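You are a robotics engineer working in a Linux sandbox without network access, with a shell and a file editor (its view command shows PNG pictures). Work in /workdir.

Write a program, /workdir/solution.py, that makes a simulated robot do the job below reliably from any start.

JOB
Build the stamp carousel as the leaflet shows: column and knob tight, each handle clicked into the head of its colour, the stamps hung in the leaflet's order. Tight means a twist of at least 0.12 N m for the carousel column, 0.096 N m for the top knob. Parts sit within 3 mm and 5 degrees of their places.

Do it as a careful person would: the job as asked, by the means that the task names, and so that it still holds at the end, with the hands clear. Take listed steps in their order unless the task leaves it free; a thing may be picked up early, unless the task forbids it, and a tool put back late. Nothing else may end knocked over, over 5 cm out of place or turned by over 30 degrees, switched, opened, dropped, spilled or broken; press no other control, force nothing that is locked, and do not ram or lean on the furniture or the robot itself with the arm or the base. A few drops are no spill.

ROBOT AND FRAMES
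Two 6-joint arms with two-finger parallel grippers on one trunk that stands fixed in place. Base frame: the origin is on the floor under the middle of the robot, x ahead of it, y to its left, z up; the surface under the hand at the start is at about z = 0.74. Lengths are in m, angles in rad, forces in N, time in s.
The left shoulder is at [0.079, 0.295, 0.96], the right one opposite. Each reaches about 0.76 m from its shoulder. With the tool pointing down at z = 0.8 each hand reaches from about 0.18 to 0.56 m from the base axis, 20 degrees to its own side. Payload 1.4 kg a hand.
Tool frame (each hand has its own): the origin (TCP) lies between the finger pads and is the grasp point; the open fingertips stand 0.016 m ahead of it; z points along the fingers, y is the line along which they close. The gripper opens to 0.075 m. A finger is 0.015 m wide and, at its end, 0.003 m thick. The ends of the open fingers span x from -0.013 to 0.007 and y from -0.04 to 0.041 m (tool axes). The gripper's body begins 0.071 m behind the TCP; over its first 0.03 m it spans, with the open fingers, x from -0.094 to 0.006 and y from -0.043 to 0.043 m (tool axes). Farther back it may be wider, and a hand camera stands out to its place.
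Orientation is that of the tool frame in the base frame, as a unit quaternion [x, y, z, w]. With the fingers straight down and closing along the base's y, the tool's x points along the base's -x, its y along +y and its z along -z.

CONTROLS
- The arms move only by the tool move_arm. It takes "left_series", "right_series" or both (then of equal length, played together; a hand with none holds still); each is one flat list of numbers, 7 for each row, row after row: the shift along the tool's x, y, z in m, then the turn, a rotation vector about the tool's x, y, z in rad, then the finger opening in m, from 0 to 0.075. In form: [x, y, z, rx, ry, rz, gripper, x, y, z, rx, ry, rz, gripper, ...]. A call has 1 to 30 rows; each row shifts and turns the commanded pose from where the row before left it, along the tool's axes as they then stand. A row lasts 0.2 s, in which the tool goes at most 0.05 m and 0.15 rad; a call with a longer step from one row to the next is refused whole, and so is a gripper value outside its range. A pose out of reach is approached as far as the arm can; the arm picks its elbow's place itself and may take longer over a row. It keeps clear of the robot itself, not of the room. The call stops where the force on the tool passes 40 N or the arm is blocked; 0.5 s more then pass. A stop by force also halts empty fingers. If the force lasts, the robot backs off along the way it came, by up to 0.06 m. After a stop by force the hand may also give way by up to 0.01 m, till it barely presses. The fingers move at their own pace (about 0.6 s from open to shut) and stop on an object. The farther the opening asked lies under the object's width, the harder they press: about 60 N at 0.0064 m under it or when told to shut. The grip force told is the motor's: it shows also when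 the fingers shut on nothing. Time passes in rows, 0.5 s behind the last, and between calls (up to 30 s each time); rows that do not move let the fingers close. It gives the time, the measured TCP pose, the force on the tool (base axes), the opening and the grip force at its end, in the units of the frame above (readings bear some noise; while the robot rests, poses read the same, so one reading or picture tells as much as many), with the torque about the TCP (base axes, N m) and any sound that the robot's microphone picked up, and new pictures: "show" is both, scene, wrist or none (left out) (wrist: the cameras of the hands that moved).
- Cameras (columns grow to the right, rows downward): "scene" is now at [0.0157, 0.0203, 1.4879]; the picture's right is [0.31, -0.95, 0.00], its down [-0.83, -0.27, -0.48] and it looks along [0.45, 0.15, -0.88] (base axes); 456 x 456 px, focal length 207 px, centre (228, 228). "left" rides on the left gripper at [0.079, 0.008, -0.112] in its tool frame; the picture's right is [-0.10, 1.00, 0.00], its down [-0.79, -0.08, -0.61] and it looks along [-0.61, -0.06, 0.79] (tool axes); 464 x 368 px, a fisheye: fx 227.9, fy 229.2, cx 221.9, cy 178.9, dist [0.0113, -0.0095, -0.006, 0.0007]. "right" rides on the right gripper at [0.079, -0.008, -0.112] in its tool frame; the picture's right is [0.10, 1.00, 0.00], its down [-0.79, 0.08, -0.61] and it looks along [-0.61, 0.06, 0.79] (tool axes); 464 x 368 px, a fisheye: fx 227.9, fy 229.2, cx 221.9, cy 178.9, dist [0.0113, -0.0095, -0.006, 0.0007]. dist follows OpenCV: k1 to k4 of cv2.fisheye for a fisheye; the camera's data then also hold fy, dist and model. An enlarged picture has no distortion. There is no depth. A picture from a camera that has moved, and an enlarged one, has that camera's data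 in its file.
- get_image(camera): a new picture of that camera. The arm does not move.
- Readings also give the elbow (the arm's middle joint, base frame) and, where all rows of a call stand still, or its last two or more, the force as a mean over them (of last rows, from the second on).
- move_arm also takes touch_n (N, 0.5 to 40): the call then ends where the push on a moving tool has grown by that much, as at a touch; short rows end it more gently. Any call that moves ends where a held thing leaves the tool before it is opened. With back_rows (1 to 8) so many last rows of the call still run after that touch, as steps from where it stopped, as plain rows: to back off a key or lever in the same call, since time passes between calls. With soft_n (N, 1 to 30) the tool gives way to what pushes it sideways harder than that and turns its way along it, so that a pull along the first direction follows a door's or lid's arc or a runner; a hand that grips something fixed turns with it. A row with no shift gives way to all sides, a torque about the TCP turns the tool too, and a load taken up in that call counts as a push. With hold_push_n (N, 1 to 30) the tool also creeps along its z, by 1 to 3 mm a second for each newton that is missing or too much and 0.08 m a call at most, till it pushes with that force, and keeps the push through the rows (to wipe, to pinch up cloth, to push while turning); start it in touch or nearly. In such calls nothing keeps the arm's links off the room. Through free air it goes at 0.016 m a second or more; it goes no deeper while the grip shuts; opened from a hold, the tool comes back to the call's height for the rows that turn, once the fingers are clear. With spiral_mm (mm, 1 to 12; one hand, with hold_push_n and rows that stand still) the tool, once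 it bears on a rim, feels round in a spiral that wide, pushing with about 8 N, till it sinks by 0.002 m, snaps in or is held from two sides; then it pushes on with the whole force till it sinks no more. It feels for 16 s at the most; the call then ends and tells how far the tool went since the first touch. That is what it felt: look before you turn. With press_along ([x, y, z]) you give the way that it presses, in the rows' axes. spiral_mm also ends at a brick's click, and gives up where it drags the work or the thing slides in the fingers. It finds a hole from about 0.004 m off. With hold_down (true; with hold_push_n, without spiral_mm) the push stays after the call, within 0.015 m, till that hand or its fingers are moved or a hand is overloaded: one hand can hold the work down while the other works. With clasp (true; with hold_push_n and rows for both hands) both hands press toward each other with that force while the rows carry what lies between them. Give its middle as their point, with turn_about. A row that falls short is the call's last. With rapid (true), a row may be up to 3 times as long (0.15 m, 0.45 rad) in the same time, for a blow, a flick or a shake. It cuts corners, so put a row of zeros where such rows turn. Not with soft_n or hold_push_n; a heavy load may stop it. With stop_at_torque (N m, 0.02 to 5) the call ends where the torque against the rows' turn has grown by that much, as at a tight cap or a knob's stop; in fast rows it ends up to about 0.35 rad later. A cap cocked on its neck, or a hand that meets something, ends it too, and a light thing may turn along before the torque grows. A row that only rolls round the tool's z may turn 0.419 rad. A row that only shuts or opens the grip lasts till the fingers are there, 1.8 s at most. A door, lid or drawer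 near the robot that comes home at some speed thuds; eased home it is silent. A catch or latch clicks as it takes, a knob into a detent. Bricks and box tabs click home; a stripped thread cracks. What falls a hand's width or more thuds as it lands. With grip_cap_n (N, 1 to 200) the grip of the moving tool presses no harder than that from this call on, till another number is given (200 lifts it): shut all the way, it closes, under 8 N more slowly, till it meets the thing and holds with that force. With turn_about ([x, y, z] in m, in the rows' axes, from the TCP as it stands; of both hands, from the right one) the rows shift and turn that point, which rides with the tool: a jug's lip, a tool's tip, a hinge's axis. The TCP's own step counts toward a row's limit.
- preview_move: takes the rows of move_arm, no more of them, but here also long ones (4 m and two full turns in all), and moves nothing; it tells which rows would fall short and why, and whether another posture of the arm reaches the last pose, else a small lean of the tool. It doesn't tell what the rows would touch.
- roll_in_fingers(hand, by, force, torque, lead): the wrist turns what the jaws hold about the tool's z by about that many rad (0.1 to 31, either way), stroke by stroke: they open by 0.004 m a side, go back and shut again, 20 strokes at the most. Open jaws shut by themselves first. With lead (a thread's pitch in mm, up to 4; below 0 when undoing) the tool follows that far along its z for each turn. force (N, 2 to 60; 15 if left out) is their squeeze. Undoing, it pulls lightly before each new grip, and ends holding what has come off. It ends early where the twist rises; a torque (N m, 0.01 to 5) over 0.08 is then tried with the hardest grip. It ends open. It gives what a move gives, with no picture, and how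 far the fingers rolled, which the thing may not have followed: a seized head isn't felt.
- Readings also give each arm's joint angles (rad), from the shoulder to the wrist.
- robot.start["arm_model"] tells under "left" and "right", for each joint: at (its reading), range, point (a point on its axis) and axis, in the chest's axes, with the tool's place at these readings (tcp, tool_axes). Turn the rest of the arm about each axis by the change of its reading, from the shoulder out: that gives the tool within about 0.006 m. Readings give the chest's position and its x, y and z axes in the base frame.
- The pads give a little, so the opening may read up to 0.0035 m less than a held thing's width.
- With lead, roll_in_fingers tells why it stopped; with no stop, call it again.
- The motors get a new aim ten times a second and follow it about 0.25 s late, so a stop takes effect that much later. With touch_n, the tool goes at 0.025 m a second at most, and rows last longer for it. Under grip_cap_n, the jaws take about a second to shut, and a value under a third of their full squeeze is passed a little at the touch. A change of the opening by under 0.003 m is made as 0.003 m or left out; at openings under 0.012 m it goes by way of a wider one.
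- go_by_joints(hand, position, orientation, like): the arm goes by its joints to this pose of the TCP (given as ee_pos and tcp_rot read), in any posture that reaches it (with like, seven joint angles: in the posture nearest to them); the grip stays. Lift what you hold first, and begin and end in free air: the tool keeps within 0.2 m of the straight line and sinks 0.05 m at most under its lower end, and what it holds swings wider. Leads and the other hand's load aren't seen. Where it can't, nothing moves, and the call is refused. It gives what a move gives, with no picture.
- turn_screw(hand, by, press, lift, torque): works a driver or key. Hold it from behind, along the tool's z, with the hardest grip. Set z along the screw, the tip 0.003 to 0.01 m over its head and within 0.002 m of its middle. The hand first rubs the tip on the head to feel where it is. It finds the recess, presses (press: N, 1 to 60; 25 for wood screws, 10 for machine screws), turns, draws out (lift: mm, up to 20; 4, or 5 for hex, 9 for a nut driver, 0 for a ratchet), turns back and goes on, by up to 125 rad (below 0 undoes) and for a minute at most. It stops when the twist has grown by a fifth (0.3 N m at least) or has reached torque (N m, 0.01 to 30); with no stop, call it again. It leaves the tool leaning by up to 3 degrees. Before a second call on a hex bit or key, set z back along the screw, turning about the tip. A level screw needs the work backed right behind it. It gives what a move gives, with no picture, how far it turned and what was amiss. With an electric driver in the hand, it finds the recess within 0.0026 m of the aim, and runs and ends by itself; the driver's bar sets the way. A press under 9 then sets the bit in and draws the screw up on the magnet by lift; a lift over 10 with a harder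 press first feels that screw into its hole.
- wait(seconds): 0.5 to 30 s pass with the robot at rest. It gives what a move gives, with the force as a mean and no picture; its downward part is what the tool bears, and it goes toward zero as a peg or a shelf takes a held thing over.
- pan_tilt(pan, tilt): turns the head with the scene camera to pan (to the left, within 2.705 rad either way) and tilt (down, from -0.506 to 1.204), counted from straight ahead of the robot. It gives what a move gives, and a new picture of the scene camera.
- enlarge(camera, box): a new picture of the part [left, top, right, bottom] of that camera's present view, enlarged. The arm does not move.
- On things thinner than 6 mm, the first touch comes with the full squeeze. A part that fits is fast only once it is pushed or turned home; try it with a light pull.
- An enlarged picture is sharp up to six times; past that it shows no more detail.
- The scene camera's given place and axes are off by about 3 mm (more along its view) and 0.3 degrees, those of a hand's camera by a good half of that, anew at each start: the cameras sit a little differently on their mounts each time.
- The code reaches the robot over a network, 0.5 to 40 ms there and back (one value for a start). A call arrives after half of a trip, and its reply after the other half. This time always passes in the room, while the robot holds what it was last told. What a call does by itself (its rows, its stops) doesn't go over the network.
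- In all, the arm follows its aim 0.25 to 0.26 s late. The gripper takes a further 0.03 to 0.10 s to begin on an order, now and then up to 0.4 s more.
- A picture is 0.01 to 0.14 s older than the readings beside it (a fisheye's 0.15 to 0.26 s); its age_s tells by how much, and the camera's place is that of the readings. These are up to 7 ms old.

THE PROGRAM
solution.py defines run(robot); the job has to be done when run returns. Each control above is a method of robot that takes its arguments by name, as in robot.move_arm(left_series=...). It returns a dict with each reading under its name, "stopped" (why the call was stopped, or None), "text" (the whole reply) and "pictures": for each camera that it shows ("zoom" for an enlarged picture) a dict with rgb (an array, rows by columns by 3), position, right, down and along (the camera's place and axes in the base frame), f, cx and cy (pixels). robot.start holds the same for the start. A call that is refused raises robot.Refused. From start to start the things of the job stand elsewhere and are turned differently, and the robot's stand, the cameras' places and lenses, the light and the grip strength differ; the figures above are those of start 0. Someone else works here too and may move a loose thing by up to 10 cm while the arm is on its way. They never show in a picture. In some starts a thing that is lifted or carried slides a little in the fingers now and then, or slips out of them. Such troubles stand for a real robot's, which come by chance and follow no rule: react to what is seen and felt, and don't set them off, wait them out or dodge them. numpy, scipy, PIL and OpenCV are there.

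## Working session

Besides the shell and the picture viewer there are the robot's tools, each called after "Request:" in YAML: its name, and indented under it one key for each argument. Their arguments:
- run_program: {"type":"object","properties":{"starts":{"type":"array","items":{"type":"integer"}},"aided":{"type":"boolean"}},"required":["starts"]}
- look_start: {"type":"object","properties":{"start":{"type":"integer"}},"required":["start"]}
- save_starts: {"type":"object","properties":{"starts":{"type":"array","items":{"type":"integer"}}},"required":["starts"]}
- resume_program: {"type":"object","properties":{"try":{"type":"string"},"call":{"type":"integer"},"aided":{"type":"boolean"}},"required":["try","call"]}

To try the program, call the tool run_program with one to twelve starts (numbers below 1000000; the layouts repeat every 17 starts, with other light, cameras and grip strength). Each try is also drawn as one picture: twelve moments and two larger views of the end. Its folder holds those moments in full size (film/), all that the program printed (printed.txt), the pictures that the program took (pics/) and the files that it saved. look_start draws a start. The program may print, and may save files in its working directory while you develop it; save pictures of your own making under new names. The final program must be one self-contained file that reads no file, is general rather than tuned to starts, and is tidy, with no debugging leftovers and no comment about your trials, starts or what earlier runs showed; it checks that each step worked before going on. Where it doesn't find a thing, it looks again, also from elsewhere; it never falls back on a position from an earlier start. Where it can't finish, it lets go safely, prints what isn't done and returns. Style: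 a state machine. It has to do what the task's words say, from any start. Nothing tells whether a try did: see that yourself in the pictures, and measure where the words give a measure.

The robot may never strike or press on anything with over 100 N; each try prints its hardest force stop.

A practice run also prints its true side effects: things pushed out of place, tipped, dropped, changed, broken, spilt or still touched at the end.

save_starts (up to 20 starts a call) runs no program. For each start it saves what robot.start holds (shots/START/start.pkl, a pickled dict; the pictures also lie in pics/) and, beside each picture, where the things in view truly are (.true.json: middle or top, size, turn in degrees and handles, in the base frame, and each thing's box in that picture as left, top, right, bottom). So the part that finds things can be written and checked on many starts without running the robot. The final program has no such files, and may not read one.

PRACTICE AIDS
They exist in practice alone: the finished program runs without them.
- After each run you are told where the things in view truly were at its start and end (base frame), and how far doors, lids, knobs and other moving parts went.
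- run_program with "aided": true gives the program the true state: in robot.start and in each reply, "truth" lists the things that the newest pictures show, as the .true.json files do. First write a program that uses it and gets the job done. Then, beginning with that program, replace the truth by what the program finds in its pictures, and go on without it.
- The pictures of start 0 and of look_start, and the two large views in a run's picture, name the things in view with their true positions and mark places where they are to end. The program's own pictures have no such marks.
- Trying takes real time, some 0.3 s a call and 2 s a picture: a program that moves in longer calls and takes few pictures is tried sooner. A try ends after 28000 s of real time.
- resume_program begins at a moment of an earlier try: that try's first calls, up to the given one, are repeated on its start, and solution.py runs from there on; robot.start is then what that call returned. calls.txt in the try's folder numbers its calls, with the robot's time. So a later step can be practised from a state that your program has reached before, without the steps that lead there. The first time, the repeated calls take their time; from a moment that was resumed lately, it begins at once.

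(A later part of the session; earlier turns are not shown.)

```bash
cd /workdir/dev; cat src/30_arm.py; cat src/40_eyes.py
```

```text
# ---------------------------------------------------------------- one arm

class Setback(Exception):
    """A step did not go as meant; the job looks round and takes it up again."""


STIFFNESS = np.array([80, 80, 80, 12, 10, 10])


class Calibration:
    """How the true arm differs from its readings, learnt from sightings by the hand camera.

    A joint has an offset, sags under the arm's weight, gives under its motor's pull (the aim less the reading),
    and has play."""

    BASE, MOUNT, OFFSET, SAG, GIVE, PLAY = (slice(6 * k, 6 * k + 6) for k in range(6))
    USUAL = np.r_[np.zeros(18), 0, 0, 0, 3, 2, 0, -250, -90, -40, -150, -180, -150, 1.5, 0, 0, 1.5, 1.2, 1] / 1000
    SPREAD = np.r_[20, 20, 20, 25, 25, 25, 1.5, 1.5, 1.5, 3, 3, 3, 30, 40, 40, 60, 60, 60,
                   0.1, 1.5, 2, 5, 5, 3, 70, 40, 30, 60, 60, 60, 0.5, 0.1, 0.1, 1.5, 1.5, 1.5] / 1000

    def __init__(self, side):
        self.side, self.sightings = side, []
        self.use(self.USUAL.copy())

    def use(self, x):
        self.x = x
        self.base = moved(np.eye(4), x[self.BASE], SHOULDER[self.side])
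        self.mount = camera_mount(self.side) @ moved(np.eye(4), x[self.MOUNT], np.zeros(3))

    def causes(self, q, pull):
        load = gravity_load(self.side, q)
        return np.array([np.ones(6), load, pull, np.tanh((load / STIFFNESS - pull) / [0.0015, 1, 1, 0.005, 0.005, 0.005])])

    def error(self, causes):
        return (self.x[12:].reshape(4, 6) * causes).sum(0)

    def learn(self, q, pull, camera, info):
        floor = np.diag(np.repeat([0.0004, 0.0015], 3) ** 2)
        info = np.linalg.inv(np.linalg.inv(info + np.eye(6)) + floor)
        self.sightings = self.sightings[:10] + self.sightings[10:][-30:] + [(q, self.causes(q, pull), camera, info)]
        for _ in range(4 if len(self.sightings) < 10 else 1):
            H = np.diag(self.SPREAD ** -2.0)
            b = H @ (self.USUAL - self.x)
            for q, causes, camera, info in self.sightings:
                a = q + self.error(causes)
                own = chain(self.side, a)[0] @ self.mount
                T = self.base @ own
                Jq = np.kron(np.eye(2), self.base[:3, :3]) @ jacobian(self.side, a, own[:3, 3])
                Jb = np.eye(6)
                Jb[:3, 3:] = np.cross(np.eye(3), T[:3, 3] - SHOULDER[self.side]).T
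                J = np.hstack([Jb, np.kron(np.eye(2), T[:3, :3]), *(Jq * cause for cause in causes)])
                miss = np.r_[camera[:3, 3] - T[:3, 3], rotvec(camera[:3, :3] @ T[:3, :3].T)]
                W = info / (1 + miss @ info @ miss / 30)
                H, b = H + J.T @ W @ J, b + J.T @ W @ miss
            self.use(self.x + np.linalg.solve(H, b))


class Arm:
    """Moves one arm in true joint angles (a), making up for its friction and its calibration."""

    LEAST_STEP = np.array([1.0, 7.0, 4.0, 3.0, 3.0, 2.0]) / 1000
    EARLY = np.array([0, 0, 0, 0.4, 0.5, 0.5])
    RESTING = np.array([0.5, 0, 0, 0, 0.3, 0.3])

    # How far a motor's aim must lead its reading, plainly and for each N m of load, and how far that load makes it droop.
    FRICTION, LOAD_FRICTION, DROOP = np.array([(9.5, 7.2, 4.2, 10.1, 11.5, 11.4), (0, 1.9, 1.8, 6, 13, 0), (0, 0.4, 0.5, 1, 6.6, 0)]) / 1000

    def __init__(self, robot, side):
        self.robot, self.side, self.cal = robot, side, Calibration(side)
        self.trim = np.zeros((2, 6))
        self.take_readings(robot.start)
        self.grip, self.weight, self.clicked = min(self.opening, 0.075), 0.0, False
        self.reset_aim()

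    def take_readings(self, reply):
        self.q, self.opening, self.reply = read_joints(self.side, reply), reply[self.side + '_opening'], reply

    @property
    def a(self):
        return self.q + self.cal.error(self.cal.causes(self.q, self.aim - self.q))

    @property
    def T(self):
        return self.pose_at(self.a)

    @property
    def camera(self):
        return self.T @ self.cal.mount

    def pose_at(self, a):
        return self.cal.base @ chain(self.side, a)[0]

    def room_to_move(self, a):
        """How far each joint is from its ends. The straighter the elbow, the farther the wrist may be from where it is read."""
        q = a - self.cal.x[Calibration.OFFSET]
        room = np.minimum(np.minimum(q, a) - LOWEST, HIGHEST - np.maximum(q, a))
        room[..., 3] -= 0.04 / np.maximum(a[..., 2] - FORE_BEND, 0.2)
        return room

    def joints_for(self, T, spare=0.035):
        a = inverse_chain(self.side, inv(self.cal.base) @ T)
        return np.where(np.all(self.room_to_move(a) > spare, -1)[..., None], a, np.nan)

    def send(self, aims, grip, **options):
        """Command the motors through these angles. Long steps are split, and no rounding of a row is left to add up."""
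        rows = []
        for aim in aims:
            aim = np.clip(aim, LOWEST - [0, 0, 0.08, 0, 0, 0] + 0.004, HIGHEST - 0.004)
            for count in range(1, 40):
                T = chain(self.side, np.linspace(self.aim, aim, count + 1))[0]
                steps = inv(T[:-1]) @ T[1:]
                if norm(steps[:, :3, 3]).max() < 0.048 and norm(rotvec(steps[:, :3, :3])).max() < 0.145:
                    break
            for goal in T[1:]:
                step = inv(self.told) @ goal
                rows.append(np.r_[step[:3, 3], rotvec(step[:3, :3]), grip].round(4))
                self.told = self.told @ pose(rot(rows[-1][3:6]), rows[-1][:3])
            self.aim = aim
        self.grip = grip
        for first in range(0, len(rows), 30):
            self.take_readings(self.robot.move_arm(**{self.side + '_series': np.ravel(rows[first:first + 30]).tolist()}, **options))
            self.clicked |= any(word in str(self.reply.get('heard')) for word in ('snap', 'click'))
            reason = self.reply['stopped'] or 'out of reach' in self.reply['text'] and 'a pose is out of reach'
            if reason:
                self.reset_aim()
                raise Setback('the %s arm stopped: %s' % (self.side, reason))

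    def reset_aim(self):
        """Set the commanded pose to where the arm is."""
        T = chain(self.side, self.q)[0]
        position, orientation = T[:3, 3].round(4), Rot.from_matrix(T[:3, :3]).as_quat().round(4)
        self.aim, self.told = self.q, pose(Rot.from_quat(orientation).as_matrix(), position)
        with suppress(self.robot.Refused):
            self.take_readings(self.robot.go_by_joints(hand=self.side, position=position.tolist(), orientation=orientation.tolist()))

    def aim_for(self, a, force, way):
        """The aims that bring the joints to these true angles, each moving its way, while the tool gives a force."""
        torque, load = jacobian(self.side, a)[:3].T @ (force + self.weight * UP), gravity_load(self.side, a)
        pull = torque / STIFFNESS
        lead = way * (self.FRICTION + self.LOAD_FRICTION * np.abs(load - torque)) - self.DROOP * load
        lead += (self.trim * [1 + way, 1 - way]).mean(0)
        return a + pull + lead - self.cal.error(self.cal.causes(a - self.cal.x[Calibration.OFFSET], pull))

    def follow(self, path, grip=None, force=(0, 0, 0), dwell=2, **options):
        """Lead each motor past its friction along true joint angles. Gives what each fell short by, and its last run."""
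        aims, way, now, run = [], self.RESTING, self.a, np.zeros(6)
        for a in path:
            step = np.where(np.abs(a - now) > 0.0007, a - now, 0)
            way = np.where(step, np.sign(step), way)
            now, run = now + step, np.where(step * run < 0, 0, run) + step
            aims.append(self.aim_for(now, force, way))
        aims = list(aims + self.EARLY * np.diff([*path, path[-1]], axis=0))
        aims += [aims[-1]] * dwell + [self.aim_for(now, force, self.RESTING)]
        self.send(aims, self.grip if grip is None else grip, **options)
        return now - self.a, run

    def move(self, path, grip=None, least=0.008, gain=0.1, **options):
        """Follow a path through free air, and learn the friction from what it falls short by."""
        short, run = self.follow(path, grip, **options)
        if np.abs(short).max() > 0.09 or norm(jacobian(self.side, self.a)[:3] @ short) > 0.02:
            self.reset_aim()
            raise Setback('the %s arm did not get to where it was sent' % self.side)
        self.trim = np.clip(self.trim + gain * np.clip(short, -0.008, 0.008) * [run > least, run < -least], -0.01, 0.01)

    def line(self, T, about=(0, 0, 0), step=0.006, partly=False):
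        """Joint angles on a straight way to the tool pose T, or on as much of it as is in reach."""
        path = self.joints_for(slide(self.T, T, about, step), 0.0)
        reached = ~np.isnan(path).any(1)
        if not (partly or reached.all()):
            raise Setback('a straight move is out of reach of the %s arm' % self.side)
        return path[reached] if reached.any() else self.a[None]

    def settle(self, T, about):
        """Bring a point of the tool over its place in T by small steps of as few joints as will do."""
        scale, trim = np.array([1, 1, 0.35, 0.04, 0.04, 0.02]), self.trim
        for within in np.linspace(0.0007, 0.0021, 7):
            now = self.T
            miss = scale * np.r_[carry(T, about) - carry(now, about), rotvec(T[:3, :3] @ now[:3, :3].T)]
            if norm(miss[:3]) < within and norm(miss[3:]) < 1.4 * within:
                break
            a = self.a
            J = scale[:, None] * (np.kron(np.eye(2), self.cal.base[:3, :3]) @
                                  jacobian(self.side, a, carry(chain(self.side, a)[0], about)))
            steps = []
            for used in (np.arange(1, 64)[:, None] >> np.arange(6)) & 1:
                step = np.linalg.lstsq(J * used, miss, rcond=None)[0] * used
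                doubt = used * (0.001 + np.maximum(self.LEAST_STEP - np.abs(step), 0))
                steps.append((np.sum((J @ step - miss) ** 2) + np.sum((J * doubt) ** 2), step))
            self.move([a + min(steps, key=lambda entry: entry[0])[1]], least=0.001, gain=0.4)
        self.trim = trim

    def take_aim(self, tip, goal, within=0.0004):
        """Set the arm so that the shoulder alone would lower a point of the tool to the goal. Gives the angles there.

        Short steps stick, so a joint that is off backs away and takes a run-up."""
        extra = np.zeros(6)
        for left in range(8, -1, -1):
            a = self.a
            point = carry(chain(self.side, a)[0], tip)
            J = self.cal.base[:3, :3] @ jacobian(self.side, a, point)[:3]
            levers = np.cross(unit(J[:, 0]), unit(J[:, 1])) @ J
            used = [0, 1, 3 if abs(levers[3]) > 0.5 * abs(levers[2]) else 2]
            step = np.zeros(6)
            step[used] = np.linalg.solve(J[:, used], goal - carry(self.cal.base, point))
            if np.abs(step).max() > 0.08:
                raise Setback('the %s arm is not where it should be' % self.side)
            levers[:2] = norm(J[:, 0]), 0
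            off = np.abs(step * levers) > within * (1 + (left < 4) / 2)
            if not left or not off.any():
                return a + step * (np.arange(6) == 1)
            run_up = 0.004 * off * np.where(J[2] > 0.02, 1, -1)
            self.follow([a + (step + extra) * off + k * run_up for k in (3, 3, 2, 1, 0)], dwell=1)
            extra += 0.5 * off * np.clip(a + step - self.a, -0.008, 0.008)

    def paced(self, corners, step=0.035, turn=0.12):
        """Joint angles for each row through the corners, easing in and out."""
        corners = np.array([self.a, *corners])
        fine = np.concatenate([corners[:1]] + [np.linspace(a, b, 9)[1:] for a, b in zip(corners, corners[1:])])
        T = chain(self.side, fine)[0]
        steps = inv(T[:-1]) @ T[1:]
        time = np.r_[0, np.cumsum(np.maximum(norm(steps[:, :3, 3]) / step, norm(rotvec(steps[:, :3, :3])) / turn) + 1e-9)]
        t = np.linspace(0, 1, int(time[-1] * 1.2) + 3)[1:]
        t = time[-1] * (t - 0.8 * np.sin(2 * np.pi * t) / (2 * np.pi) * np.abs(1 - 2 * t))
        return np.stack([np.interp(t, time, fine[:, j]) for j in range(6)], 1)

    def picture(self):
        """A picture from the hand. It is older than the readings, so it counts only once these have stood still."""
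        for _ in range(5):
            before = self.q
            self.send([self.aim], self.grip, show='wrist')
            if np.abs(self.q - before).max() < 0.003:
                break
        return self.reply['pictures'][self.side]

    def set_grip(self, opening, **options):
        self.send([self.aim] * 2, opening, **options)
# ---------------------------------------------------------------- keeping track of the table

LEVEL = [0.004, 0.004, 1e-4, 1e-3, 1e-3, 0.08]
SQUARE = np.array([(1, 1, 0), (1, -1, 0), (-1, 1, 0), (-1, -1, 0)])

# The least merit at which a part counts as found in a plan view.
SURE = {COLUMN: 0.3, KNOB: 0.55}


class Eyes:
    """Brings the room up to date from pictures. One arm is at work at a time, and holds one part at the most."""

    def __init__(self, robot):
        self.robot, self.room = robot, Room()
        self.arms = [Arm(robot, side) for side in ('left', 'right')]
        self.arm = self.held = self.grasp = self.hold = None

    def others(self, skip=()):
        if self.held:
            self.held.T = self.arm.T @ self.hold
        return self.room.items(skip)

    def enlarged(self, view, P):
        """An enlarged picture that shows these points."""
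        by_hand, uv = view.dist is not None, view.project(P) + 0.5
        half = np.clip(np.ptp(uv, axis=0).max(), view.size[0] / 5.5, view.size.min()) / 2
        middle = np.clip((uv.min(0) + uv.max(0)) / 2, half, view.size - half)
        box = [float(v) for v in (*(middle - half), *(middle + half))]
        zoom = View(self.robot.enlarge(camera=self.arm.side if by_hand else 'scene', box=box)['pictures']['zoom'])
        zoom.T = view.T @ inv(view.told) @ zoom.told
        if by_hand:
            zoom.mask_hand(self.arm.T, self.arm.opening)
        return zoom

    def plan_view(self, view):
        tiles = [(x, y, 0.75) + 0.15 * SQUARE for x in (0.33, 0.62) for y in (-0.28, -0.02, 0.24, 0.5)]
        if self.room['leaflet'].T is None:
            tiles.append((0.7, 0.15, 0.85) + 0.3 * SQUARE)
        return Plan([view] + [self.enlarged(view, tile) for tile in tiles if view.shows(view.project(tile.mean(0)))])

    def follow_wheel(self, plan):
        """Refine the pose of the wheel, which has play on the column and tips toward the stamps that it bears."""
        wheel, stamps = self.room['wheel'], self.room.hung()
        if stamps:
            M, support, _ = fit([plan], [part.item for part in (wheel, *stamps)], carry(wheel.T, WHEEL.middle),
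                                np.repeat([1e-4, 0.05], 3), self.room.items([wheel, *stamps]), (6, 4, 2, 2))
            for part in (wheel, *stamps) if support > 0.5 and slant(M @ wheel.T) < 0.08 else ():
                part.T = M @ part.T

    def follow_carousel(self, plan):
        """Refine the pose of what is built, and strike off stamps that no longer hang on it."""
        room, foot, stamps = self.room, self.room['foot'], self.room.hung()
        self.follow_wheel(plan)
        if self.sight(foot, [plan]) < 0.5 and self.sight(foot, [plan], 0.11) < 0.5:
            return
        turns = [turned(np.eye(4), UP * k * np.pi / 3, foot.place) for k in range(6)]
        M = max(turns, key=lambda M: sum(plan.shows_bulb(stamp, M @ stamp.T) for stamp in stamps))
        for part in room.group(foot):
            part.T = M @ part.T
        self.follow_wheel(plan)
        for stamp in stamps:
            if plan.shows_bulb(stamp, stamp.T):
                stamp.T = fit([plan], [stamp.item], stamp.place, LEVEL, room.items([stamp]), (6, 4, 2, 2))[0] @ stamp.T
            else:
                stamp.T, stamp.built = None, False

    def confirm(self, plan):
        """The parts that the plan view doesn't show where they were thought to be."""
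        room, unseen = self.room, []
        begun = len(room.group(room['foot'])) > 1
        if begun:
            self.follow_carousel(plan)
        for part in room.parts.values():
            if part.T is None:
                unseen.append(part)
            elif not (part.shape is LEAFLET or part.built and begun):
                merit, T = plan.judge(*part.item, room.items([part]), plan.paint_of(part))
                if merit * part.trust(T) < SURE.get(part.shape, 0.5):
                    unseen.append(part)
                elif apart(part.shape, T, part.T) > 0.0015 or part.shape is WHEEL:
                    part.T = T
        return unseen

    def paired(self, plan, part):
        """Whether a head or a handle is found with the handle standing in the head, where each hides much of the other."""
        if part.shape not in (HEAD, HANDLE):
            return False
        head, handle = self.room.halves(part.colour)
        merit, T = plan.find(Part('', STAMP, part.colour), self.room.items([head, handle]))
        if merit < 0.6 or slant(T) > 0.1:
            return False
        head.T, handle.T = T, T @ pose(p=(PEG_HOME + 0.001) * UP)
        return True

    def seek(self, plan, parts):
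        """Find these parts in a plan view; one that isn't found keeps its pose only if that is out of sight."""
        room, parts = self.room, [part for part in parts if not self.paired(plan, part)]
        for item in room.items(parts) + room.fences:
            plan.claim(*item)
        while parts:
            others, part = room.items(parts), parts.pop(0)
            holes = [room['block'].T @ pose(p=(x, y, 0.006)) for x, y, _, _ in BLOCK.marks
                     if part.shape is HANDLE and room['block'].T is not None]
            merit, T = plan.find(part, others, holes)
            if merit > SURE.get(part.shape, 0.45):
                part.T = T
                plan.claim(*part.item)
            elif part.T is not None and (plan.hidden(part, others) < 0.15 or part.trust(part.T) < 1):
                part.T = None

    def look(self, reach=0):
        """Take a picture with the hand, and correct the arm by the things that it shows."""
        arm, unfit = self.arm, [self.room['leaflet'], self.room['column'], self.held]
        view = View(arm.picture(), arm.camera)
        view.mask_hand(arm.T, arm.opening)
        anchors, others = self.others(unfit), [part.item for part in unfit if part and part.T is not None]
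        support, info, T = locate(view, anchors, others, reach)
        if support < 0.65 and not reach:
            wide = locate(view, anchors, others, 12)
            support, info, T = wide if wide[0] > support + 0.15 else (support, info, T)
        if support > 0.5:
            arm.cal.learn(arm.q, arm.aim - arm.q, T, info)
            arm.cal.base = T @ inv(arm.camera) @ arm.cal.base
        view.T = arm.camera
        return view

    def sight(self, part, views, reach=0.015):
        """Refine the pose of a part that is at rest, and tell how well the pictures bear it out."""
        group = self.room.group(part)
        plain = [member for member in group if member.shape is not COLUMN and member is not self.held] or group
        others, lead = self.others(plain), max(plain, key=lambda member: member.shape.radius)
        if lead.shape is COLUMN:
            starts = [(0.006, np.linspace(-0.06, 0.06, 13), others, 0.0005)]
        else:
            starts = [None, (reach, np.linspace(-0.5, 0.5, 15), others, max(0.0012, reach / 40))]
        best = 0.3, np.eye(4)
        for start in starts:
            M = search(views, *lead.item, *start)[1] @ inv(lead.T) if start else np.eye(4)
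            fine, support, _ = fit(views, [(member.shape, M @ member.T) for member in plain], carry(M, lead.place), LEVEL,
                                   others, (2, 2) if lead.shape is COLUMN else (6, 4, 2, 2))
            if support > best[0] + 0.1:
                best = support, fine @ M
            if support > 0.72:
                break
        for member in group:
            member.T = best[1] @ member.T
        return best[0]

    def check_hold(self, views):
        """Refine the pose of the held part in the hand. Its depth is kept unless it has clearly slid."""
        part, tool = self.held, self.arm.T
        others, about = self.others([part]), carry(part.T, self.grasp.height * UP)

        def refit(T, depth, tilt):
            M, support, _ = fit(views, [(part.shape, T)], about, [0.003, 0.002, depth, 0.003, tilt, 0.003], others,
                                (10, 8, 5, 3, 2, 2), tool[:3, :3])
            return support, M @ T

        support, T = refit(part.T, 0.002, 0.05)
        if support < 0.7:
            slides = np.array([x * tool[:3, 0] + z * tool[:3, 2] for x in np.linspace(-0.012, 0.012, 25) for z in np.linspace(-0.012, 0.018, 21)])
            tilts = [turned(part.T, tilt * tool[:3, 1], about) for tilt in np.linspace(-0.5, 0.5, 21)]
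            matches = np.array([sum(view.match(part.shape, tilted, slides, others) for view in views) for tilted in tilts])
            k, j = np.unravel_index(matches.argmax(), matches.shape)
            wide = refit(shifted(tilts[k], slides[j]), 0.002, 0.05)
            support, T = wide if wide[0] > support + 0.15 else (support, T)
        M = T @ inv(part.T)
        if abs((carry(M, about) - about) @ tool[:3, 2]) < 0.0018 and norm(rotvec(M[:3, :3])) * part.shape.length < 0.0012:
            support, T = refit(part.T, 0.00005, 0.003)
        if support < 0.35:
            raise Setback('the %s is not in the fingers as it was' % part.name)
        part.T, self.hold = T, inv(tool) @ T
        return support
```

```bash
cd /workdir/dev; cat src/35_planning.py
```

```text
# ---------------------------------------------------------------- planning

LEANS, HEADINGS = np.radians([*range(-140, 141, 5), 52.5, 57.5]), np.radians(np.arange(0, 360, 10))
RISE, HANG = 0.02 * UP, 0.0584
PLATFORM, NEXT_BENCH = (Slab((200, 1000, 200), []), pose(p=(0.078, 0, 0.675))), Slab((900, 400, 80), [])

# Where a part may be gripped, best first: the height on its axis, how far that point lies ahead of the TCP,
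# and the gap beside it for each open finger.
GRIPS = {HEAD: [(13, 8, 5), (19, 12, 4)], COLLAR: [(7, 11.5, 5)], KNOB: [(21, 7, 5), (22, 11, 4)],
         WHEEL: [(14, 9, 5), (18, 11, 5)], FOOT: [(29, 11, 5)], COLUMN: [(80, 8.5, 5), (60, 8.5, 4), (40, 9.5, 3.5)],
         HANDLE: [(51.5, 8, 5), (52, 11, 3.5), (27, 10, 5), (27, 12.5, 2.5)], STAMP: [(66, 9, 5), (66, 11, 3.5), (41, 10, 4)]}


@cache
def hand_balls(opening):
    """Balls (x, y, z, radius) that stand for the hand, in the tool frame; those farther back are padded more."""
    balls = [(x, y, -0.083, 0.012) for x in np.linspace(-0.082, -0.006, 4) for y in (-0.033, 0, 0.033)]
    balls += [(-0.044, 0, -0.125, 0.04), (-0.044, 0, -0.175, 0.04), (0.04, 0, -0.125, 0.014), (-0.08, 0, -0.108, 0.02)]
    balls += [(0.088 + x, y, -0.124 + z, 0.008) for y in (-0.015, 0, 0.015)
              for x, z in ((0.0015, 0.01), (0.01, -0.0015), (-0.0015, -0.01), (-0.01, 0.0015))]
    for z in np.array([15, 12, 8.5, 4.5, 0, -6, -13, -21, -30, -40, -50, -60]) / 1000:
        x0, x1, y0, y1 = (np.interp(-z, -FINGER[:, 0], column) for column in FINGER.T[1:])
        r = (y1 - y0) / 2
        balls += [(x, s * (opening / 2 + y0 + r), z, r) for s in (1, -1) for x in np.linspace(x0 - r, x1 + r, 5)]
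    balls = np.array(balls)
    balls[:, 3] += 0.035 * np.maximum(-balls[:, 2] - 0.01, 0)
    return balls


def skin_balls(shape, T=np.eye(4)):
    P = carry(T, shape.skin)
    return np.c_[P, np.zeros(len(P))]


def backed(T, by):
    return T @ pose(p=-by * UP)


def seated(T, base, height):
    """The pose, on the axis of the frame base and at a height on it, that is turned about that axis as T is."""
    x = T[:3, 0] @ base[:3, :3]
    return base @ pose(rot(UP * np.arctan2(x[1], x[0])), height * UP)


def hanging(wheel, slot, out=HANG, up=0.0):
    """The pose of a stamp at a slot of the wheel, so far from its middle and so far over its rest."""
    return wheel.T @ pose(rot(UP * slot * np.pi / 3)) @ pose(p=(out, 0, Wheel.THICK - 0.0537 + up))


def way_off(wheel, slot):
    return (hanging(wheel, slot, 0.1, 0.011) - hanging(wheel, slot))[:3, 3]


class Grasp:
    """A way to hold a part, whatever its spin: which grip of its shape, and the lean against its axis."""

    def __init__(self, arm, shape, grip, lean):
        self.arm, self.shape, self.grip, self.lean = arm, shape, grip, lean
        self.height, self.depth, gap = np.array(GRIPS[shape][grip]) / 1000
        self.width = 2 * shape.radius_at(self.height)
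        self.opening = max(self.width + 2 * gap, 0.0125)
        self.back = max(0.045, (shape.length - self.height - self.depth + 0.026) * (abs(lean) < 0.3))

    def tool(self, heading):
        """The tool's pose in the part's frame."""
        return pose(tool_axes(heading, self.lean), self.height * UP) @ pose(p=(0.001, 0, -self.depth))

    def ease(self, T):
        """How good the grasp can be with the part resting at T on a bare table."""
        tool, balls = T @ self.tool(HEADINGS), hand_balls(self.opening)
        gap = (tool[:, 2, :3] @ balls[:, :3].T + tool[:, 2, 3:] - balls[:, 3]).min(1) - TABLE
        return np.max(-2 * np.exp(-gap / 0.002) - 2 * (1 + tool[:, 2, 2]) - 3 * tool[:, 2, 1] ** 2)


class Room:
    """What is known of the table, and which moves are free on it. Tool poses at which a step went wrong are shunned."""

    def __init__(self):
        parts = [Part('leaflet', LEAFLET, 'paper'), Part('block', BLOCK, 'wood'), Part('foot', FOOT, 'black'),
                 Part('wheel', WHEEL, 'grey'), *(Part(colour + ' head', HEAD, colour) for colour in ORDER),
                 *(Part(colour + ' handle', HANDLE, colour) for colour in ORDER), Part('collar', COLLAR, 'brass'),
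                 Part('knob', KNOB, 'black'), Part('column', COLUMN, 'steel')]
        self.parts = {part.name: part for part in parts}
        self.fences, self.ground, self.shunned = [PLATFORM], None, []

    def __getitem__(self, name):
        return self.parts[name]

    def halves(self, colour):
        return self[colour + ' head'], self[colour + ' handle']

    def join(self, colour):
        """Make one part of a head and the handle that is clicked into it."""
        stamp = Part(colour + ' stamp', STAMP, colour, self.parts.pop(colour + ' head').T)
        del self.parts[colour + ' handle']
        self.parts[stamp.name] = stamp
        return stamp

    def group(self, part):
        """The parts that move as one with this one."""
        return [other for other in self.parts.values() if other is part or other.built and part.built]

    def loose(self):
        return [part for part in self.parts.values() if part.shape in GRIPS and not part.built]

    def hung(self):
        return [part for part in self.parts.values() if part.shape is STAMP and part.built]

    def missing(self):
        return [part for part in self.parts.values() if part.T is None]

    def items(self, skip=()):
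        return [part.item for part in self.parts.values() if part.T is not None and part not in skip]

    def stake_out(self):
        """Take the ground that the parts lie on as safe table, and fence off the work beside it."""
        places = np.array([part.place[:2] for part in self.parts.values() if part.T is not None and part.shape is not LEAFLET])
        self.ground = np.array([places.min(0), places.max(0) + [0, 0.06]])
        self.fences = [PLATFORM, (NEXT_BENCH, pose(p=(0.5, self.ground[1, 1] + 0.245, TABLE)))]

    @contextmanager
    def fenced(self, item):
        """Plan as if one more thing stood on the table."""
        self.fences.append(item)
        yield
        self.fences.pop()

    def inland(self, P):
        """How far points lie inside the safe ground."""
        return np.minimum(P[..., :2] - self.ground[0], self.ground[1] - P[..., :2]).min(-1)

    def grid(self):
        return np.stack(np.meshgrid(*(np.arange(low, high, 0.01) for low, high in self.ground.T), [0]), -1).reshape(-1, 3)

    @staticmethod
    def space(P, items, heights=(0.01, 0.025, 0.12)):
        """How far the items are from an upright line through each point."""
        return np.min([shape.distance(carry(inv(T), P + (TABLE + z) * UP)) for shape, T in items for z in heights], 0)

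    def spots(self, part, allowed, count=50):
        """Points of the table with the most room round them, and how much room each has."""
        P = self.grid()
        room = np.minimum(np.minimum(self.inland(P) + 0.01, 0.1), self.space(P, self.items([part]) + self.fences)) * allowed(P)
        found, merit = [], np.where(room > 0.03, room - 0.05 * P[:, 0], -np.inf)
        while len(found) < count and merit.max() > -np.inf:
            k = merit.argmax()
            found.append((P[k], room[k]))
            merit[norm(P - P[k]) < 0.032] = -np.inf
        return found

    def places(self, part, tilt, worth, allowed):
        """Free poses for a part on the table, best first; worth() rates the part where it is supposed to be."""
        here, start, found = part.T, part.place, []
        for spot, free in self.spots(part, allowed):
            cost = 0.5 * np.exp((0.035 - free) / 0.015) + 0.3 * norm(flat(spot - start))
            for yaw in np.arange(12 if tilt else 1) * np.pi / 6:
                T = part.shape.resting(tilt, yaw)
                part.T = T = shifted(T, flat(spot - carry(T, part.shape.middle)))
                if self.gap(T[None], skin_balls(part.shape), [part], None)[0] > 0.012 and self.inland(part.place) > 0.015:
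                    found.append((worth() - cost, T))
        part.T = here
        return best_first(found)

    def gap(self, T, balls, skip=(), floor=TABLE):
        """For each frame, the least gap between its balls and the things, up to 0.03."""
        P = np.swapaxes(T[:, :3, :3] @ balls[:, :3].T + T[:, :3, 3:], 1, 2)
        return self.gap_at(P, np.broadcast_to(balls[:, 3], P.shape[:2]), skip, floor)

    def gap_at(self, P, radius, skip=(), floor=TABLE):
        gap = np.minimum(P[..., 2] - (floor or 0) - radius, 0.03)
        low, high = (P - radius[..., None]).min((0, 1)) - 0.03, (P + radius[..., None]).max((0, 1)) + 0.03
        for shape, T in self.items(skip) + self.fences:
            middle = carry(T, shape.middle)
            if np.all((middle > low - shape.size) & (middle < high + shape.size)):
                near = np.square(P - middle).sum(-1) < np.square(shape.size + radius + 0.03)
                gap[near] = np.minimum(gap[near], shape.distance(carry(inv(T), P[near])) - radius[near])
        return gap.min(-1)

    def link_gap(self, arm, a, skip=()):
        """The least gap between the forearm or the wrist's motor and the things, or between the hand's camera and the shoulder."""
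        T, points, axes = chain(arm.side, a)
        t, out = np.linspace(0, 1, 6)[:, None], np.array([(0.025, 0.01), (0.055, 0.01)])
        P = np.hstack([points[:, 2, None] * t + points[:, 3, None] * (1 - t), points[:, 4, None] + out @ axes[:, 4:]])
        gap = self.gap_at(carry(arm.cal.base, P), np.tile([0.055] * 6 + [0.043] * 2, (len(a), 1)), skip)
        return np.minimum(gap, norm((T @ [0.088, 0, -0.124, 1])[:, :3] - SHOULDER[arm.side] + 0.03 * UP) - 0.115)

    def rate(self, grasp, part, T, way=RISE, floor=-7.0):
        """How good the grasp is at each heading with the part at T and a way out: 0 is ideal, and -inf where it can't be."""
        arm, tool, skip = grasp.arm, T @ grasp.tool(HEADINGS), [] if T is part.T else [part]
        merit = np.full(len(HEADINGS), -np.inf)
        ok = (tool[:, 2, 2] < -0.45) & (np.abs(tool[:, 2, 1]) < 0.7)
        if not ok.any():
            return merit
        ways = np.stack([tool, backed(tool, 0.02), backed(tool, grasp.back), shifted(tool, way)])
        a = arm.joints_for(ways)
        ok &= ~np.isnan(a).any((0, 2))
        if not ok.any():
            return merit
        spare = arm.room_to_move(a[:, ok]).min(0) / [0.1, 0.1, 0.3, 0.12, 0.12, 0.15]
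        merit[ok] = -np.exp(-spare).sum(1) - 0.5 * (1 + tool[ok, 2, 2]) - 3 * tool[ok, 2, 1] ** 2 - 0.15 * grasp.grip
        merit[ok] -= 0.04 * (a[0, ok, 4] ** 2 + a[0, ok, 5] ** 2)
        for bad in self.shunned:
            merit -= np.exp(-(norm(tool[:, :3, 3] - bad[:3, 3]) / 0.12) ** 2 - 4 * np.square(tool - bad)[:, :3, :3].sum((1, 2)))
        ok &= merit > floor
        if ok.any():
            balls = hand_balls(grasp.opening)
            parts = [self.gap(way[ok], balls[which], skip) for way, which in
                     ((ways[0], balls[:, 2] > -0.025), (ways[0], balls[:, 2] < -0.025), (ways[1], ...), (ways[2], ...))]
            gaps = np.array(parts + [self.link_gap(arm, a[0, ok], skip)])
            merit[ok] -= (2 * np.exp(-gaps / np.array([0.0015, 0.003, 0.002, 0.003, 0.005])[:, None])).max(0)
        return np.where(ok & (merit > floor), merit, -np.inf)

    def grasps(self, arms, part, T, leans=LEANS, way=RISE):
        """The grasps that work with the part at T, with their merits, best first."""
        found = [Grasp(arm, part.shape, grip, lean) for arm in arms for grip in range(len(GRIPS[part.shape])) for lean in leans]
        return best_first([(self.rate(grasp, part, T, way).max(), grasp) for grasp in found])

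    def match(self, grasps, part, T, least=-np.inf):
        """The best of these rated grasps that also works with the part at T, and its merit there and here."""
        best = least, None
        for merit, grasp in grasps:
            if merit - 0.4 > best[0]:
                best = max(best, (merit + self.rate(grasp, part, T).max(), grasp), key=lambda entry: entry[0])
        return best

    def route(self, arm, goal, opening, load=(), skip=()):
        """Corners of a way to the joint angles goal on which the hand and its load stay clear of everything."""
        def raised(a):
            T = arm.pose_at(a)
            inward = unit(flat(SHOULDER[arm.side] - T[:3, 3]))
            tried = arm.joints_for(np.array([shifted(T, up * UP + pull * inward) for up in (0.025, 0.05, 0.09, 0.14, 0.2)
                                             for pull in (0, 0.4 * up, 0.8 * up + 0.02)]), 0.02).reshape(5, 3, 6)
            return [a] + [next(b for b in row if not np.isnan(b).any()) for row in tried if not np.isnan(row).all()]

        def halfway(a, b):
            A, M, B = arm.pose_at(np.array([a, (a + b) / 2, b]))
            aside = unit(np.cross(B[:3, 3] - A[:3, 3], UP))
            tried = [*arm.joints_for(np.array([shifted(M, by * aside) for by in (-0.16, -0.08, 0.08, 0.16)]), 0.02),
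                     *((a + b) / 2 + np.outer([0, 0.12, 0.3, 0.6], [0, -1, 0.6, 0.4, 0, 0]))]
            return [m for m in tried if not np.isnan(m).any()]

        def improve(best, routes):
            t = np.linspace(0, 1, 9)[1:, None]
            paths = np.array([np.concatenate([r[:1]] + [a + t * (b - a) for a, b in zip(r, r[1:])]) for r in routes])
            tools = arm.pose_at(paths)
            steps = norm(np.diff(tools[..., :3, 3], axis=1)) + 0.1 * norm(np.diff(paths, axis=1)) + 1e-9
            runs = np.cumsum(np.pad(steps, [(0, 0), (1, 0)]), 1)
            costs = runs[:, -1] + 99 * (arm.room_to_move(paths[:, 1:-1]).min((1, 2)) < -0.01)
            if len(load):
                costs += 2 * np.maximum(tools[..., 2, 3].max(1) - tools[:, [0, -1], 2, 3].max(1), 0)
            for k in np.argsort(costs):
                if costs[k] > best[0]:
                    break
                along = np.linspace(0, runs[k, -1], int(runs[k, -1] / 0.012) + 2)
                path = np.stack([np.interp(along, runs[k], q) for q in paths[k].T], 1)
                tool = arm.pose_at(path)
                gap = np.minimum(self.gap(tool, balls, skip, TABLE + 0.01), self.link_gap(arm, path, skip))
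                need = np.minimum(0.027, np.minimum(gap[0] + 0.3 * along, gap[-1] + 0.3 * along[::-1]) - 0.001)
                lack = np.max(np.maximum(need - gap, 0) / (np.maximum(need, 0) + 0.003))
                cost = costs[k] + 2 * lack + 6 * lack ** 2
                if len(load):
                    cost += 5 * np.maximum(0.02 - self.inland(tool[:, :3, 3]), 0).sum() * along[1] / 0.03
                best = min(best, (cost, lack, routes[k]), key=lambda entry: entry[0])
            return best

        start, random = arm.a, np.random.default_rng(0)
        balls = np.vstack([hand_balls(round(opening, 3)), *load])
        best = improve((np.inf,), [np.array([start, a, m, b, goal]) for a in raised(start) for b in raised(goal) for m in halfway(a, b)])
        for spread in (0.1, 0.3, 0.04) * 5:
            if best[1] > 0.15:
                bends = random.normal(0, spread, (30, 5, 6)) * (random.random((30, 5, 1)) < 0.5) * [0.7, 0.7, 1, 1, 1, 2]
                best = improve(best, best[2] + bends * np.array([0, 1, 1, 1, 0])[:, None])
        if best[1] > 0.6:
            raise Setback('no free way for the %s arm' % arm.side)
        return best[2][1:]
```

```bash
cd /workdir/dev; cat src/45_hands.py
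```

```text
# ---------------------------------------------------------------- taking and putting

PARKED = {'left': np.array([0.55, -0.1, 1.75, 1.35, 0, 0]), 'right': np.array([-0.55, -0.1, 1.75, 1.35, 0, 0])}

# Tool poses to look from: x, y (for the left arm), z, heading, lean and sideways lean.
FIRST_LOOKS = ((0.36, 0.3, 0.9, 0, 0, 0), (0.36, 0.15, 0.87, 1.0, 0, 0.3), (0.4, 0.02, 0.9, -1.1, 0.1, -0.2),
               (0.33, 0.12, 0.88, -0.3, -0.25, 0.45), (0.42, 0.12, 0.89, 0, 0.75, 0), (0.38, 0.2, 0.86, -1.3, 0.4, 0))
SECOND_LOOKS = ((0.46, 0.4, 0.95, -1.4, 0, 0), (0.42, 0.12, 0.96, 0.3, 0, 0), (0.47, 0.2, 0.95, -1.2, 0, 0))

# The force in N with which a part is borne; the foot is only lightened, to slide easily.
WEIGHTS = {COLUMN: 1.8, WHEEL: 1.2, FOOT: 8.0}


class Hands(Eyes):
    """The skills of which the job is made."""

    def __init__(self, robot):
        super().__init__(robot)
        self.heading, self.aloft, self.way_out = None, False, []

    def use(self, arm):
        """Make this the arm at work, and park the other."""
        for other in self.arms:
            if other is not arm and np.abs(other.a - PARKED[other.side]).max() > 0.15:
                known = self.room.ground is not None
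                other.move(other.paced(self.room.route(other, PARKED[other.side], other.grip) if known else [PARKED[other.side]]))
        self.arm = arm

    def travel(self, tool, opening=None):
        arm = self.arm
        arm.cal.use(arm.cal.x)
        goal = arm.joints_for(tool, 0.0)
        if np.isnan(goal).any():
            raise Setback('a pose is out of reach of the %s arm' % arm.side)
        self.way_out = []
        if self.held:
            corners = self.room.route(arm, goal, arm.opening, [skin_balls(self.held.shape, self.hold)], [self.held])
            arm.move(arm.paced(corners, 0.022, 0.1))
        else:
            arm.move(arm.paced(self.room.route(arm, goal, opening or arm.grip)), opening)

    def viewpoints(self, arm, looks):
        """Go to each of these poses that is free, in turn."""
        self.use(arm)
        s = 1 if arm.side == 'left' else -1
        for x, y, z, heading, lean, aside in looks:
            out = np.arctan2(s * y - SHOULDER[arm.side][1], x - SHOULDER[arm.side][0])
            tool = pose(rot(s * aside * bearing(out)) @ tool_axes(out + s * heading, lean), (x, s * y, z))
            if not np.isnan(arm.joints_for(tool)).any() and self.room.gap(tool[None], hand_balls(0.075))[0] > 0.025:
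                self.travel(tool, 0.075)
                yield

    def calibrate(self, arm):
        for _ in self.viewpoints(arm, FIRST_LOOKS):
            self.look((40, 40, 20, 20, 12)[min(len(arm.cal.sightings), 4)])

    def survey(self):
        """Bring the whole room up to date with the head's camera."""
        self.use(None)
        plan = self.plan_view(View(self.robot.pan_tilt(pan=0.15, tilt=0.95)['pictures']['scene']))
        self.seek(plan, self.confirm(plan))

    def scout(self):
        """Look for the missing parts with the hands' cameras."""
        for arm in self.arms:
            for _ in self.viewpoints(arm, SECOND_LOOKS):
                self.seek(self.plan_view(self.look()), self.room.missing())
                if not self.room.missing():
                    return

    def take(self, part, grasp, heading=None):
        """Close the fingers on a part, after a look at it from close by."""
        arm, planned = grasp.arm, part.T
        self.use(arm)
        if heading is None:
            heading = self.room.rate(grasp, part, planned).argmax()
        G, self.grasp = grasp.tool(HEADINGS[heading]), grasp
        self.travel(backed(planned @ G, grasp.back), grasp.opening)
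        if self.sight(part, [self.look()]) < (0.4 if part.shape is COLUMN else 0.55):
            part.misses.append(planned)
            raise Setback('the %s is not where it was' % part.name)
        if apart(part.shape, part.T, planned) > 0.004 and self.room.rate(grasp, part, part.T)[heading] < -4:
            raise Setback('the %s lies otherwise than was thought' % part.name)
        tool, tips = part.T @ G, 0.012 * UP
        self.way_out = [backed(tool, grasp.back)]
        above = backed(tool, grasp.back - 0.025)
        arm.move(arm.line(above))
        arm.settle(above, tips)
        arm.move(arm.line(tool, step=0.004), least=1)
        arm.settle(tool, tips)
        arm.set_grip(0.0, grip_cap_n=200)
        if abs(arm.opening + 0.0015 - grasp.width) > 0.003:
            if arm.opening < 0.002:
                part.misses.append(part.T)
                part.built = part.shape is FOOT
            raise Setback('the fingers did not close well on the %s' % part.name)
        self.held, self.heading, self.hold = part, heading, inv(arm.T) @ part.T
        at, axis = carry(self.hold, grasp.height * UP), self.hold[:3, 2]
        self.hold = moved(self.hold, np.r_[0, -at[1], 0, swing(axis, unit(axis * [1, 0, 1]))], at)
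        part.misses = []

    def pick(self, part, grasp):
        if self.held is not part:
            self.take(part, grasp)
        arm = self.arm
        arm.weight, self.aloft = WEIGHTS.get(part.shape, 0.0), True
        arm.move(arm.line(shifted(arm.T, RISE), step=0.005), least=1)
        self.way_out = []

    def release(self, T=None):
        """Let go of the held part, which is then at T, and draw the hand back."""
        arm, part = self.arm, self.held
        arm.weight = 0.0
        arm.follow([arm.a], dwell=1)
        part.T = arm.T @ self.hold if T is None else T
        self.held, self.aloft, self.way_out = None, False, [backed(arm.T, self.grasp.back)]
        arm.set_grip(self.grasp.opening, grip_cap_n=200)
        arm.move(arm.line(self.way_out[0], partly=True), least=1)
        self.way_out = []

    def spun(self, goal, way=RISE):
        """The goal for the held part, turned about its own axis as suits the arm best."""
        merit = self.room.rate(self.grasp, self.held, goal, way)
        if merit.max() == -np.inf:
            raise Setback('the %s cannot be put there' % self.held.name)
        return goal @ pose(rot(UP * (HEADINGS[merit.argmax()] - HEADINGS[self.heading])))

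    def carry_to(self, T):
        """Bring the held part to the pose T and look at it there."""
        self.travel(T @ inv(self.hold))
        self.way_out = [self.arm.T]
        return self.look()

    def has_slid(self):
        """Whether the part sits in the fingers too far from how it was taken for a fine fit."""
        return apart(self.held.shape, self.hold, inv(self.grasp.tool(HEADINGS[self.heading]))) > 0.012

    def put(self, goal, checked=True):
        """Set the held part down on the table."""
        part, arm, goal = self.held, self.arm, self.spun(goal)
        view = self.carry_to(shifted(goal, RISE))
        try:
            self.check_hold([view])
        except Setback:
            if checked:
                raise
        if self.has_slid():
            goal = shifted(part.T, (TABLE - part.shape.lowest(part.T)) * UP)
        arm.follow(arm.line(shifted(goal, -0.001 * UP) @ inv(self.hold), step=0.004))
        self.release(shifted(goal, flat(carry(arm.T @ self.hold, part.shape.bulb) - carry(goal, part.shape.bulb))))
        if self.sight(part, [self.look()]) < (0.4 if part.shape is COLUMN else 0.55):
            part.T = None
            raise Setback('the %s did not stay where it was put' % part.name)

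    def drag(self, part, grasp, heading, site):
        """Slide a heavy part over the table."""
        self.take(part, grasp, heading)
        arm, start, way = self.arm, self.arm.T, flat(site - part.place)
        arm.weight = WEIGHTS[part.shape]
        arm.follow([arm.a])
        for share in np.linspace(0, 1, int(norm(way) / 0.03) + 2)[1:]:
            arm.move(arm.line(shifted(start, share * way + 0.001 * UP), step=0.004), least=1, force=2 * unit(way))
        self.release(pose(p=flat(carry(arm.T @ self.hold, self.grasp.height * UP)) + TABLE * UP))
        self.sight(part, [self.look()])

    def height_on(self, base):
        return carry(inv(base.T) @ self.arm.T, self.hold[:3, 3])[2]

    def lower(self, base, height, force=0.0):
        """Move the held part along the axis of another to a height on it, and tell how far over that it stays."""
        arm, now = self.arm, self.arm.T @ self.hold
        goal = turned(now, swing(now[:3, 2], base.T[:3, 2]), now[:3, 3])
        goal[:3, 3] = carry(base.T, height * UP)
        arm.follow(arm.line(goal @ inv(self.hold), self.hold[:3, 3], 0.0025), force=-force * UP)
        return self.height_on(base) - height

    def aim_at(self, base, height):
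        """Correct the held part and the part under it, unless the wheel hides that, by a close-up of where they will meet."""
        part, view, box = self.held, self.look(), 0.022 * SQUARE
        views = [view, self.enlarged(view, np.vstack([part.place + box, carry(base.T, (height - 0.02) * UP) + box]))]
        self.check_hold(views)
        if self.has_slid():
            raise Setback('the %s has slid in the fingers' % part.name)
        if part.shape is not WHEEL and self.sight(base, views) < 0.5:
            base.misses.append(base.T)
            raise Setback('the %s is not where it was' % base.name)
        base.misses = []

    def enter(self, base, clear, mouth, depth=0.004):
        """Bring the held part over another, which it clears and then meets at these heights, and find the way into or onto it."""
        arm = self.arm
        self.travel(self.spun(base.T @ pose(p=mouth * UP), (clear - mouth) * UP) @ pose(p=(clear - mouth) * UP) @ inv(self.hold))
        self.way_out = [arm.T]
        for attempt in range(8):
            if attempt % 2 == 0:
                if attempt:
                    self.lower(base, mouth + 0.005)
                self.aim_at(base, clear)
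            self.lower(base, mouth + 0.005)
            aside = 0.001 * bearing(2.4 * attempt) * (attempt > 2)
            there = arm.take_aim(self.hold[:3, 3], carry(base.T, (mouth - 0.001) * UP) + aside)
            arm.follow(np.linspace(arm.a, there, 4)[1:])
            if self.lower(base, mouth - depth, 1.0) < depth / 2:
                self.aloft = False
                return
        raise Setback('the %s does not go onto the %s' % (self.held.name, base.name))

    def twist(self, base, to, pitch=0.0, force=0.0):
        """Turn the hand about the axis of a part till the wrist is at an angle; gives the torque that it met."""
        arm, now = self.arm, self.arm.T @ self.hold
        by = arm.cal.x[Calibration.OFFSET][5] + to - arm.a[5]
        turns = np.linspace(0, by, int(abs(by) / 0.13) + 2)[1:, None]
        start = turned(now, swing(now[:3, 2], UP), now[:3, 3])
        poses = pose(rot(turns * UP) @ start[:3, :3], flat(base.place) + (now[2, 3] + pitch * turns / (2 * np.pi)) * UP)
        path = arm.joints_for(poses @ inv(self.hold), 0.0)
        if np.isnan(path).any():
            raise Setback('the hand cannot turn round the %s' % base.name)
        return np.sign(by) * arm.follow(path, force=-force * UP)[0][5] * STIFFNESS[5] / 1.15

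    def rehold(self, base, height):
        """Take it as known that the held part is at this height on another."""
        self.hold = inv(self.arm.T) @ shifted(self.arm.T @ self.hold, (height - self.height_on(base)) * UP)

    def engage(self, base, start, pitch):
        """Press the held part down till it bears on the start of its thread, and turn it in before it is first let go."""
        if not any(self.lower(base, start - beyond, 3.0) > beyond / 2 for beyond in (0.003, 0.008, 0.016)):
            self.held.built = False
            raise Setback('the %s meets no thread' % self.held.name)
        self.rehold(base, start)
        self.twist(base, -1.85, pitch, 2.0)

    def screw(self, base, seat, pitch, turns, squeeze, torque):
        """Turn the held part clockwise, stroke by stroke, till it withstands a torque at three more angles of the wrist.

        The fingers squeeze only so hard that they slip before anything is strained."""
        arm, proofs, strokes = self.arm, 0, int(1.7 * turns) + 2
        for stroke in range(strokes + 16):
            start, *stops = ((1.85, 0.9, 0.0, -0.9, -1.85), (-1.0, -1.3), (0.2, -0.1), (1.4, 1.1))[proofs]
            height, arm.weight = max(self.height_on(base), seat), 0.0
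            arm.set_grip(self.grasp.opening + 0.002, grip_cap_n=200)
            self.twist(base, start)
            self.lower(base, height)
            arm.set_grip(0.0, grip_cap_n=min(squeeze * 1.2 ** max(stroke - strokes - proofs, 0), 200))
            if arm.opening < self.grasp.width - 0.005:
                self.held.built = False
                raise Setback('the %s is no longer between the fingers' % self.held.name)
            self.rehold(base, height)
            proofs = proofs + 1 if any(self.twist(base, stop, pitch, 2.0) > torque for stop in stops) else 0
            if proofs == 4:
                return
        raise Setback('the %s does not get tight' % self.held.name)

    def hang(self, wheel, slot):
        """Slide the held stamp's neck into a slot of the wheel."""
        arm, stamp = self.arm, self.held
        spin = inv(hanging(wheel, slot)) @ self.spun(hanging(wheel, slot), way_off(wheel, slot))

        def tool_at(out, up):
            return hanging(wheel, slot, out, up) @ spin @ inv(self.hold)

        self.travel(tool_at(0.1, 0.011))
        self.way_out = [arm.T]
        self.look()
        for _ in range(4):
            arm.move(arm.line(tool_at(0.089, 0.011)))
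            view = self.look()
            if self.sight(wheel, [view]) < 0.5:
                raise Setback('the wheel is not where it was')
            self.check_hold([view, self.enlarged(view, stamp.place - 0.03 * UP + 0.03 * SQUARE)])
            if self.has_slid():
                raise Setback('the %s has slid in the fingers' % stamp.name)
            neck = carry(self.hold, 0.04 * UP)
            arm.move(arm.line(tool_at(0.084, 0.011), step=0.003), least=1)
            arm.settle(tool_at(0.084, 0.011), neck)
            arm.follow(arm.line(tool_at(HANG, 0.008), step=0.002))
            if carry(inv(hanging(wheel, slot)) @ arm.T, neck)[0] < 0.006:
                self.way_out.insert(0, arm.T)
                return
        raise Setback('the %s does not go into its slot' % stamp.name)

    def seat(self, wheel, slot):
        """Lower the ball of the held stamp, whose neck is in a slot, onto its place on the wheel."""
        arm, stamp, neck = self.arm, self.held, carry(self.hold, 0.04 * UP)
        rest = seated(arm.T @ self.hold, hanging(wheel, slot), 0.0)
        over = shifted(rest, 0.005 * UP) @ inv(self.hold)
        arm.follow(arm.line(over, step=0.002))
        arm.settle(over, neck)
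        arm.follow(arm.line(shifted(over, -0.006 * UP), step=0.002))
        stamp.built = True
        self.release(shifted(rest, flat(carry(arm.T, neck) - carry(rest, 0.04 * UP))))

    def get_clear(self, allowed):
        """After a setback: back out of whatever the hand was doing, and set down what it still holds."""
        arm, part = self.arm, self.held
        if part and self.aloft and arm.opening < 0.002:
            self.release()
            part.T = None
        elif part and not self.aloft:
            self.release()
        elif not part and self.way_out:
            arm.set_grip(self.grasp.opening)
        while self.way_out:
            arm.follow(arm.line(self.way_out.pop(0), partly=True))
        if self.held:
            places = [(merit - 2 * (k > 0), T) for k, tilt in enumerate(part.shape.tilts)
                      for merit, T in self.room.places(part, tilt, lambda: self.room.rate(self.grasp, part, part.T.copy()).max(), allowed)]
            if not places:
                raise Setback('no place to set the %s down' % part.name)
            self.put(best_first(places)[0][1], checked=False)
```

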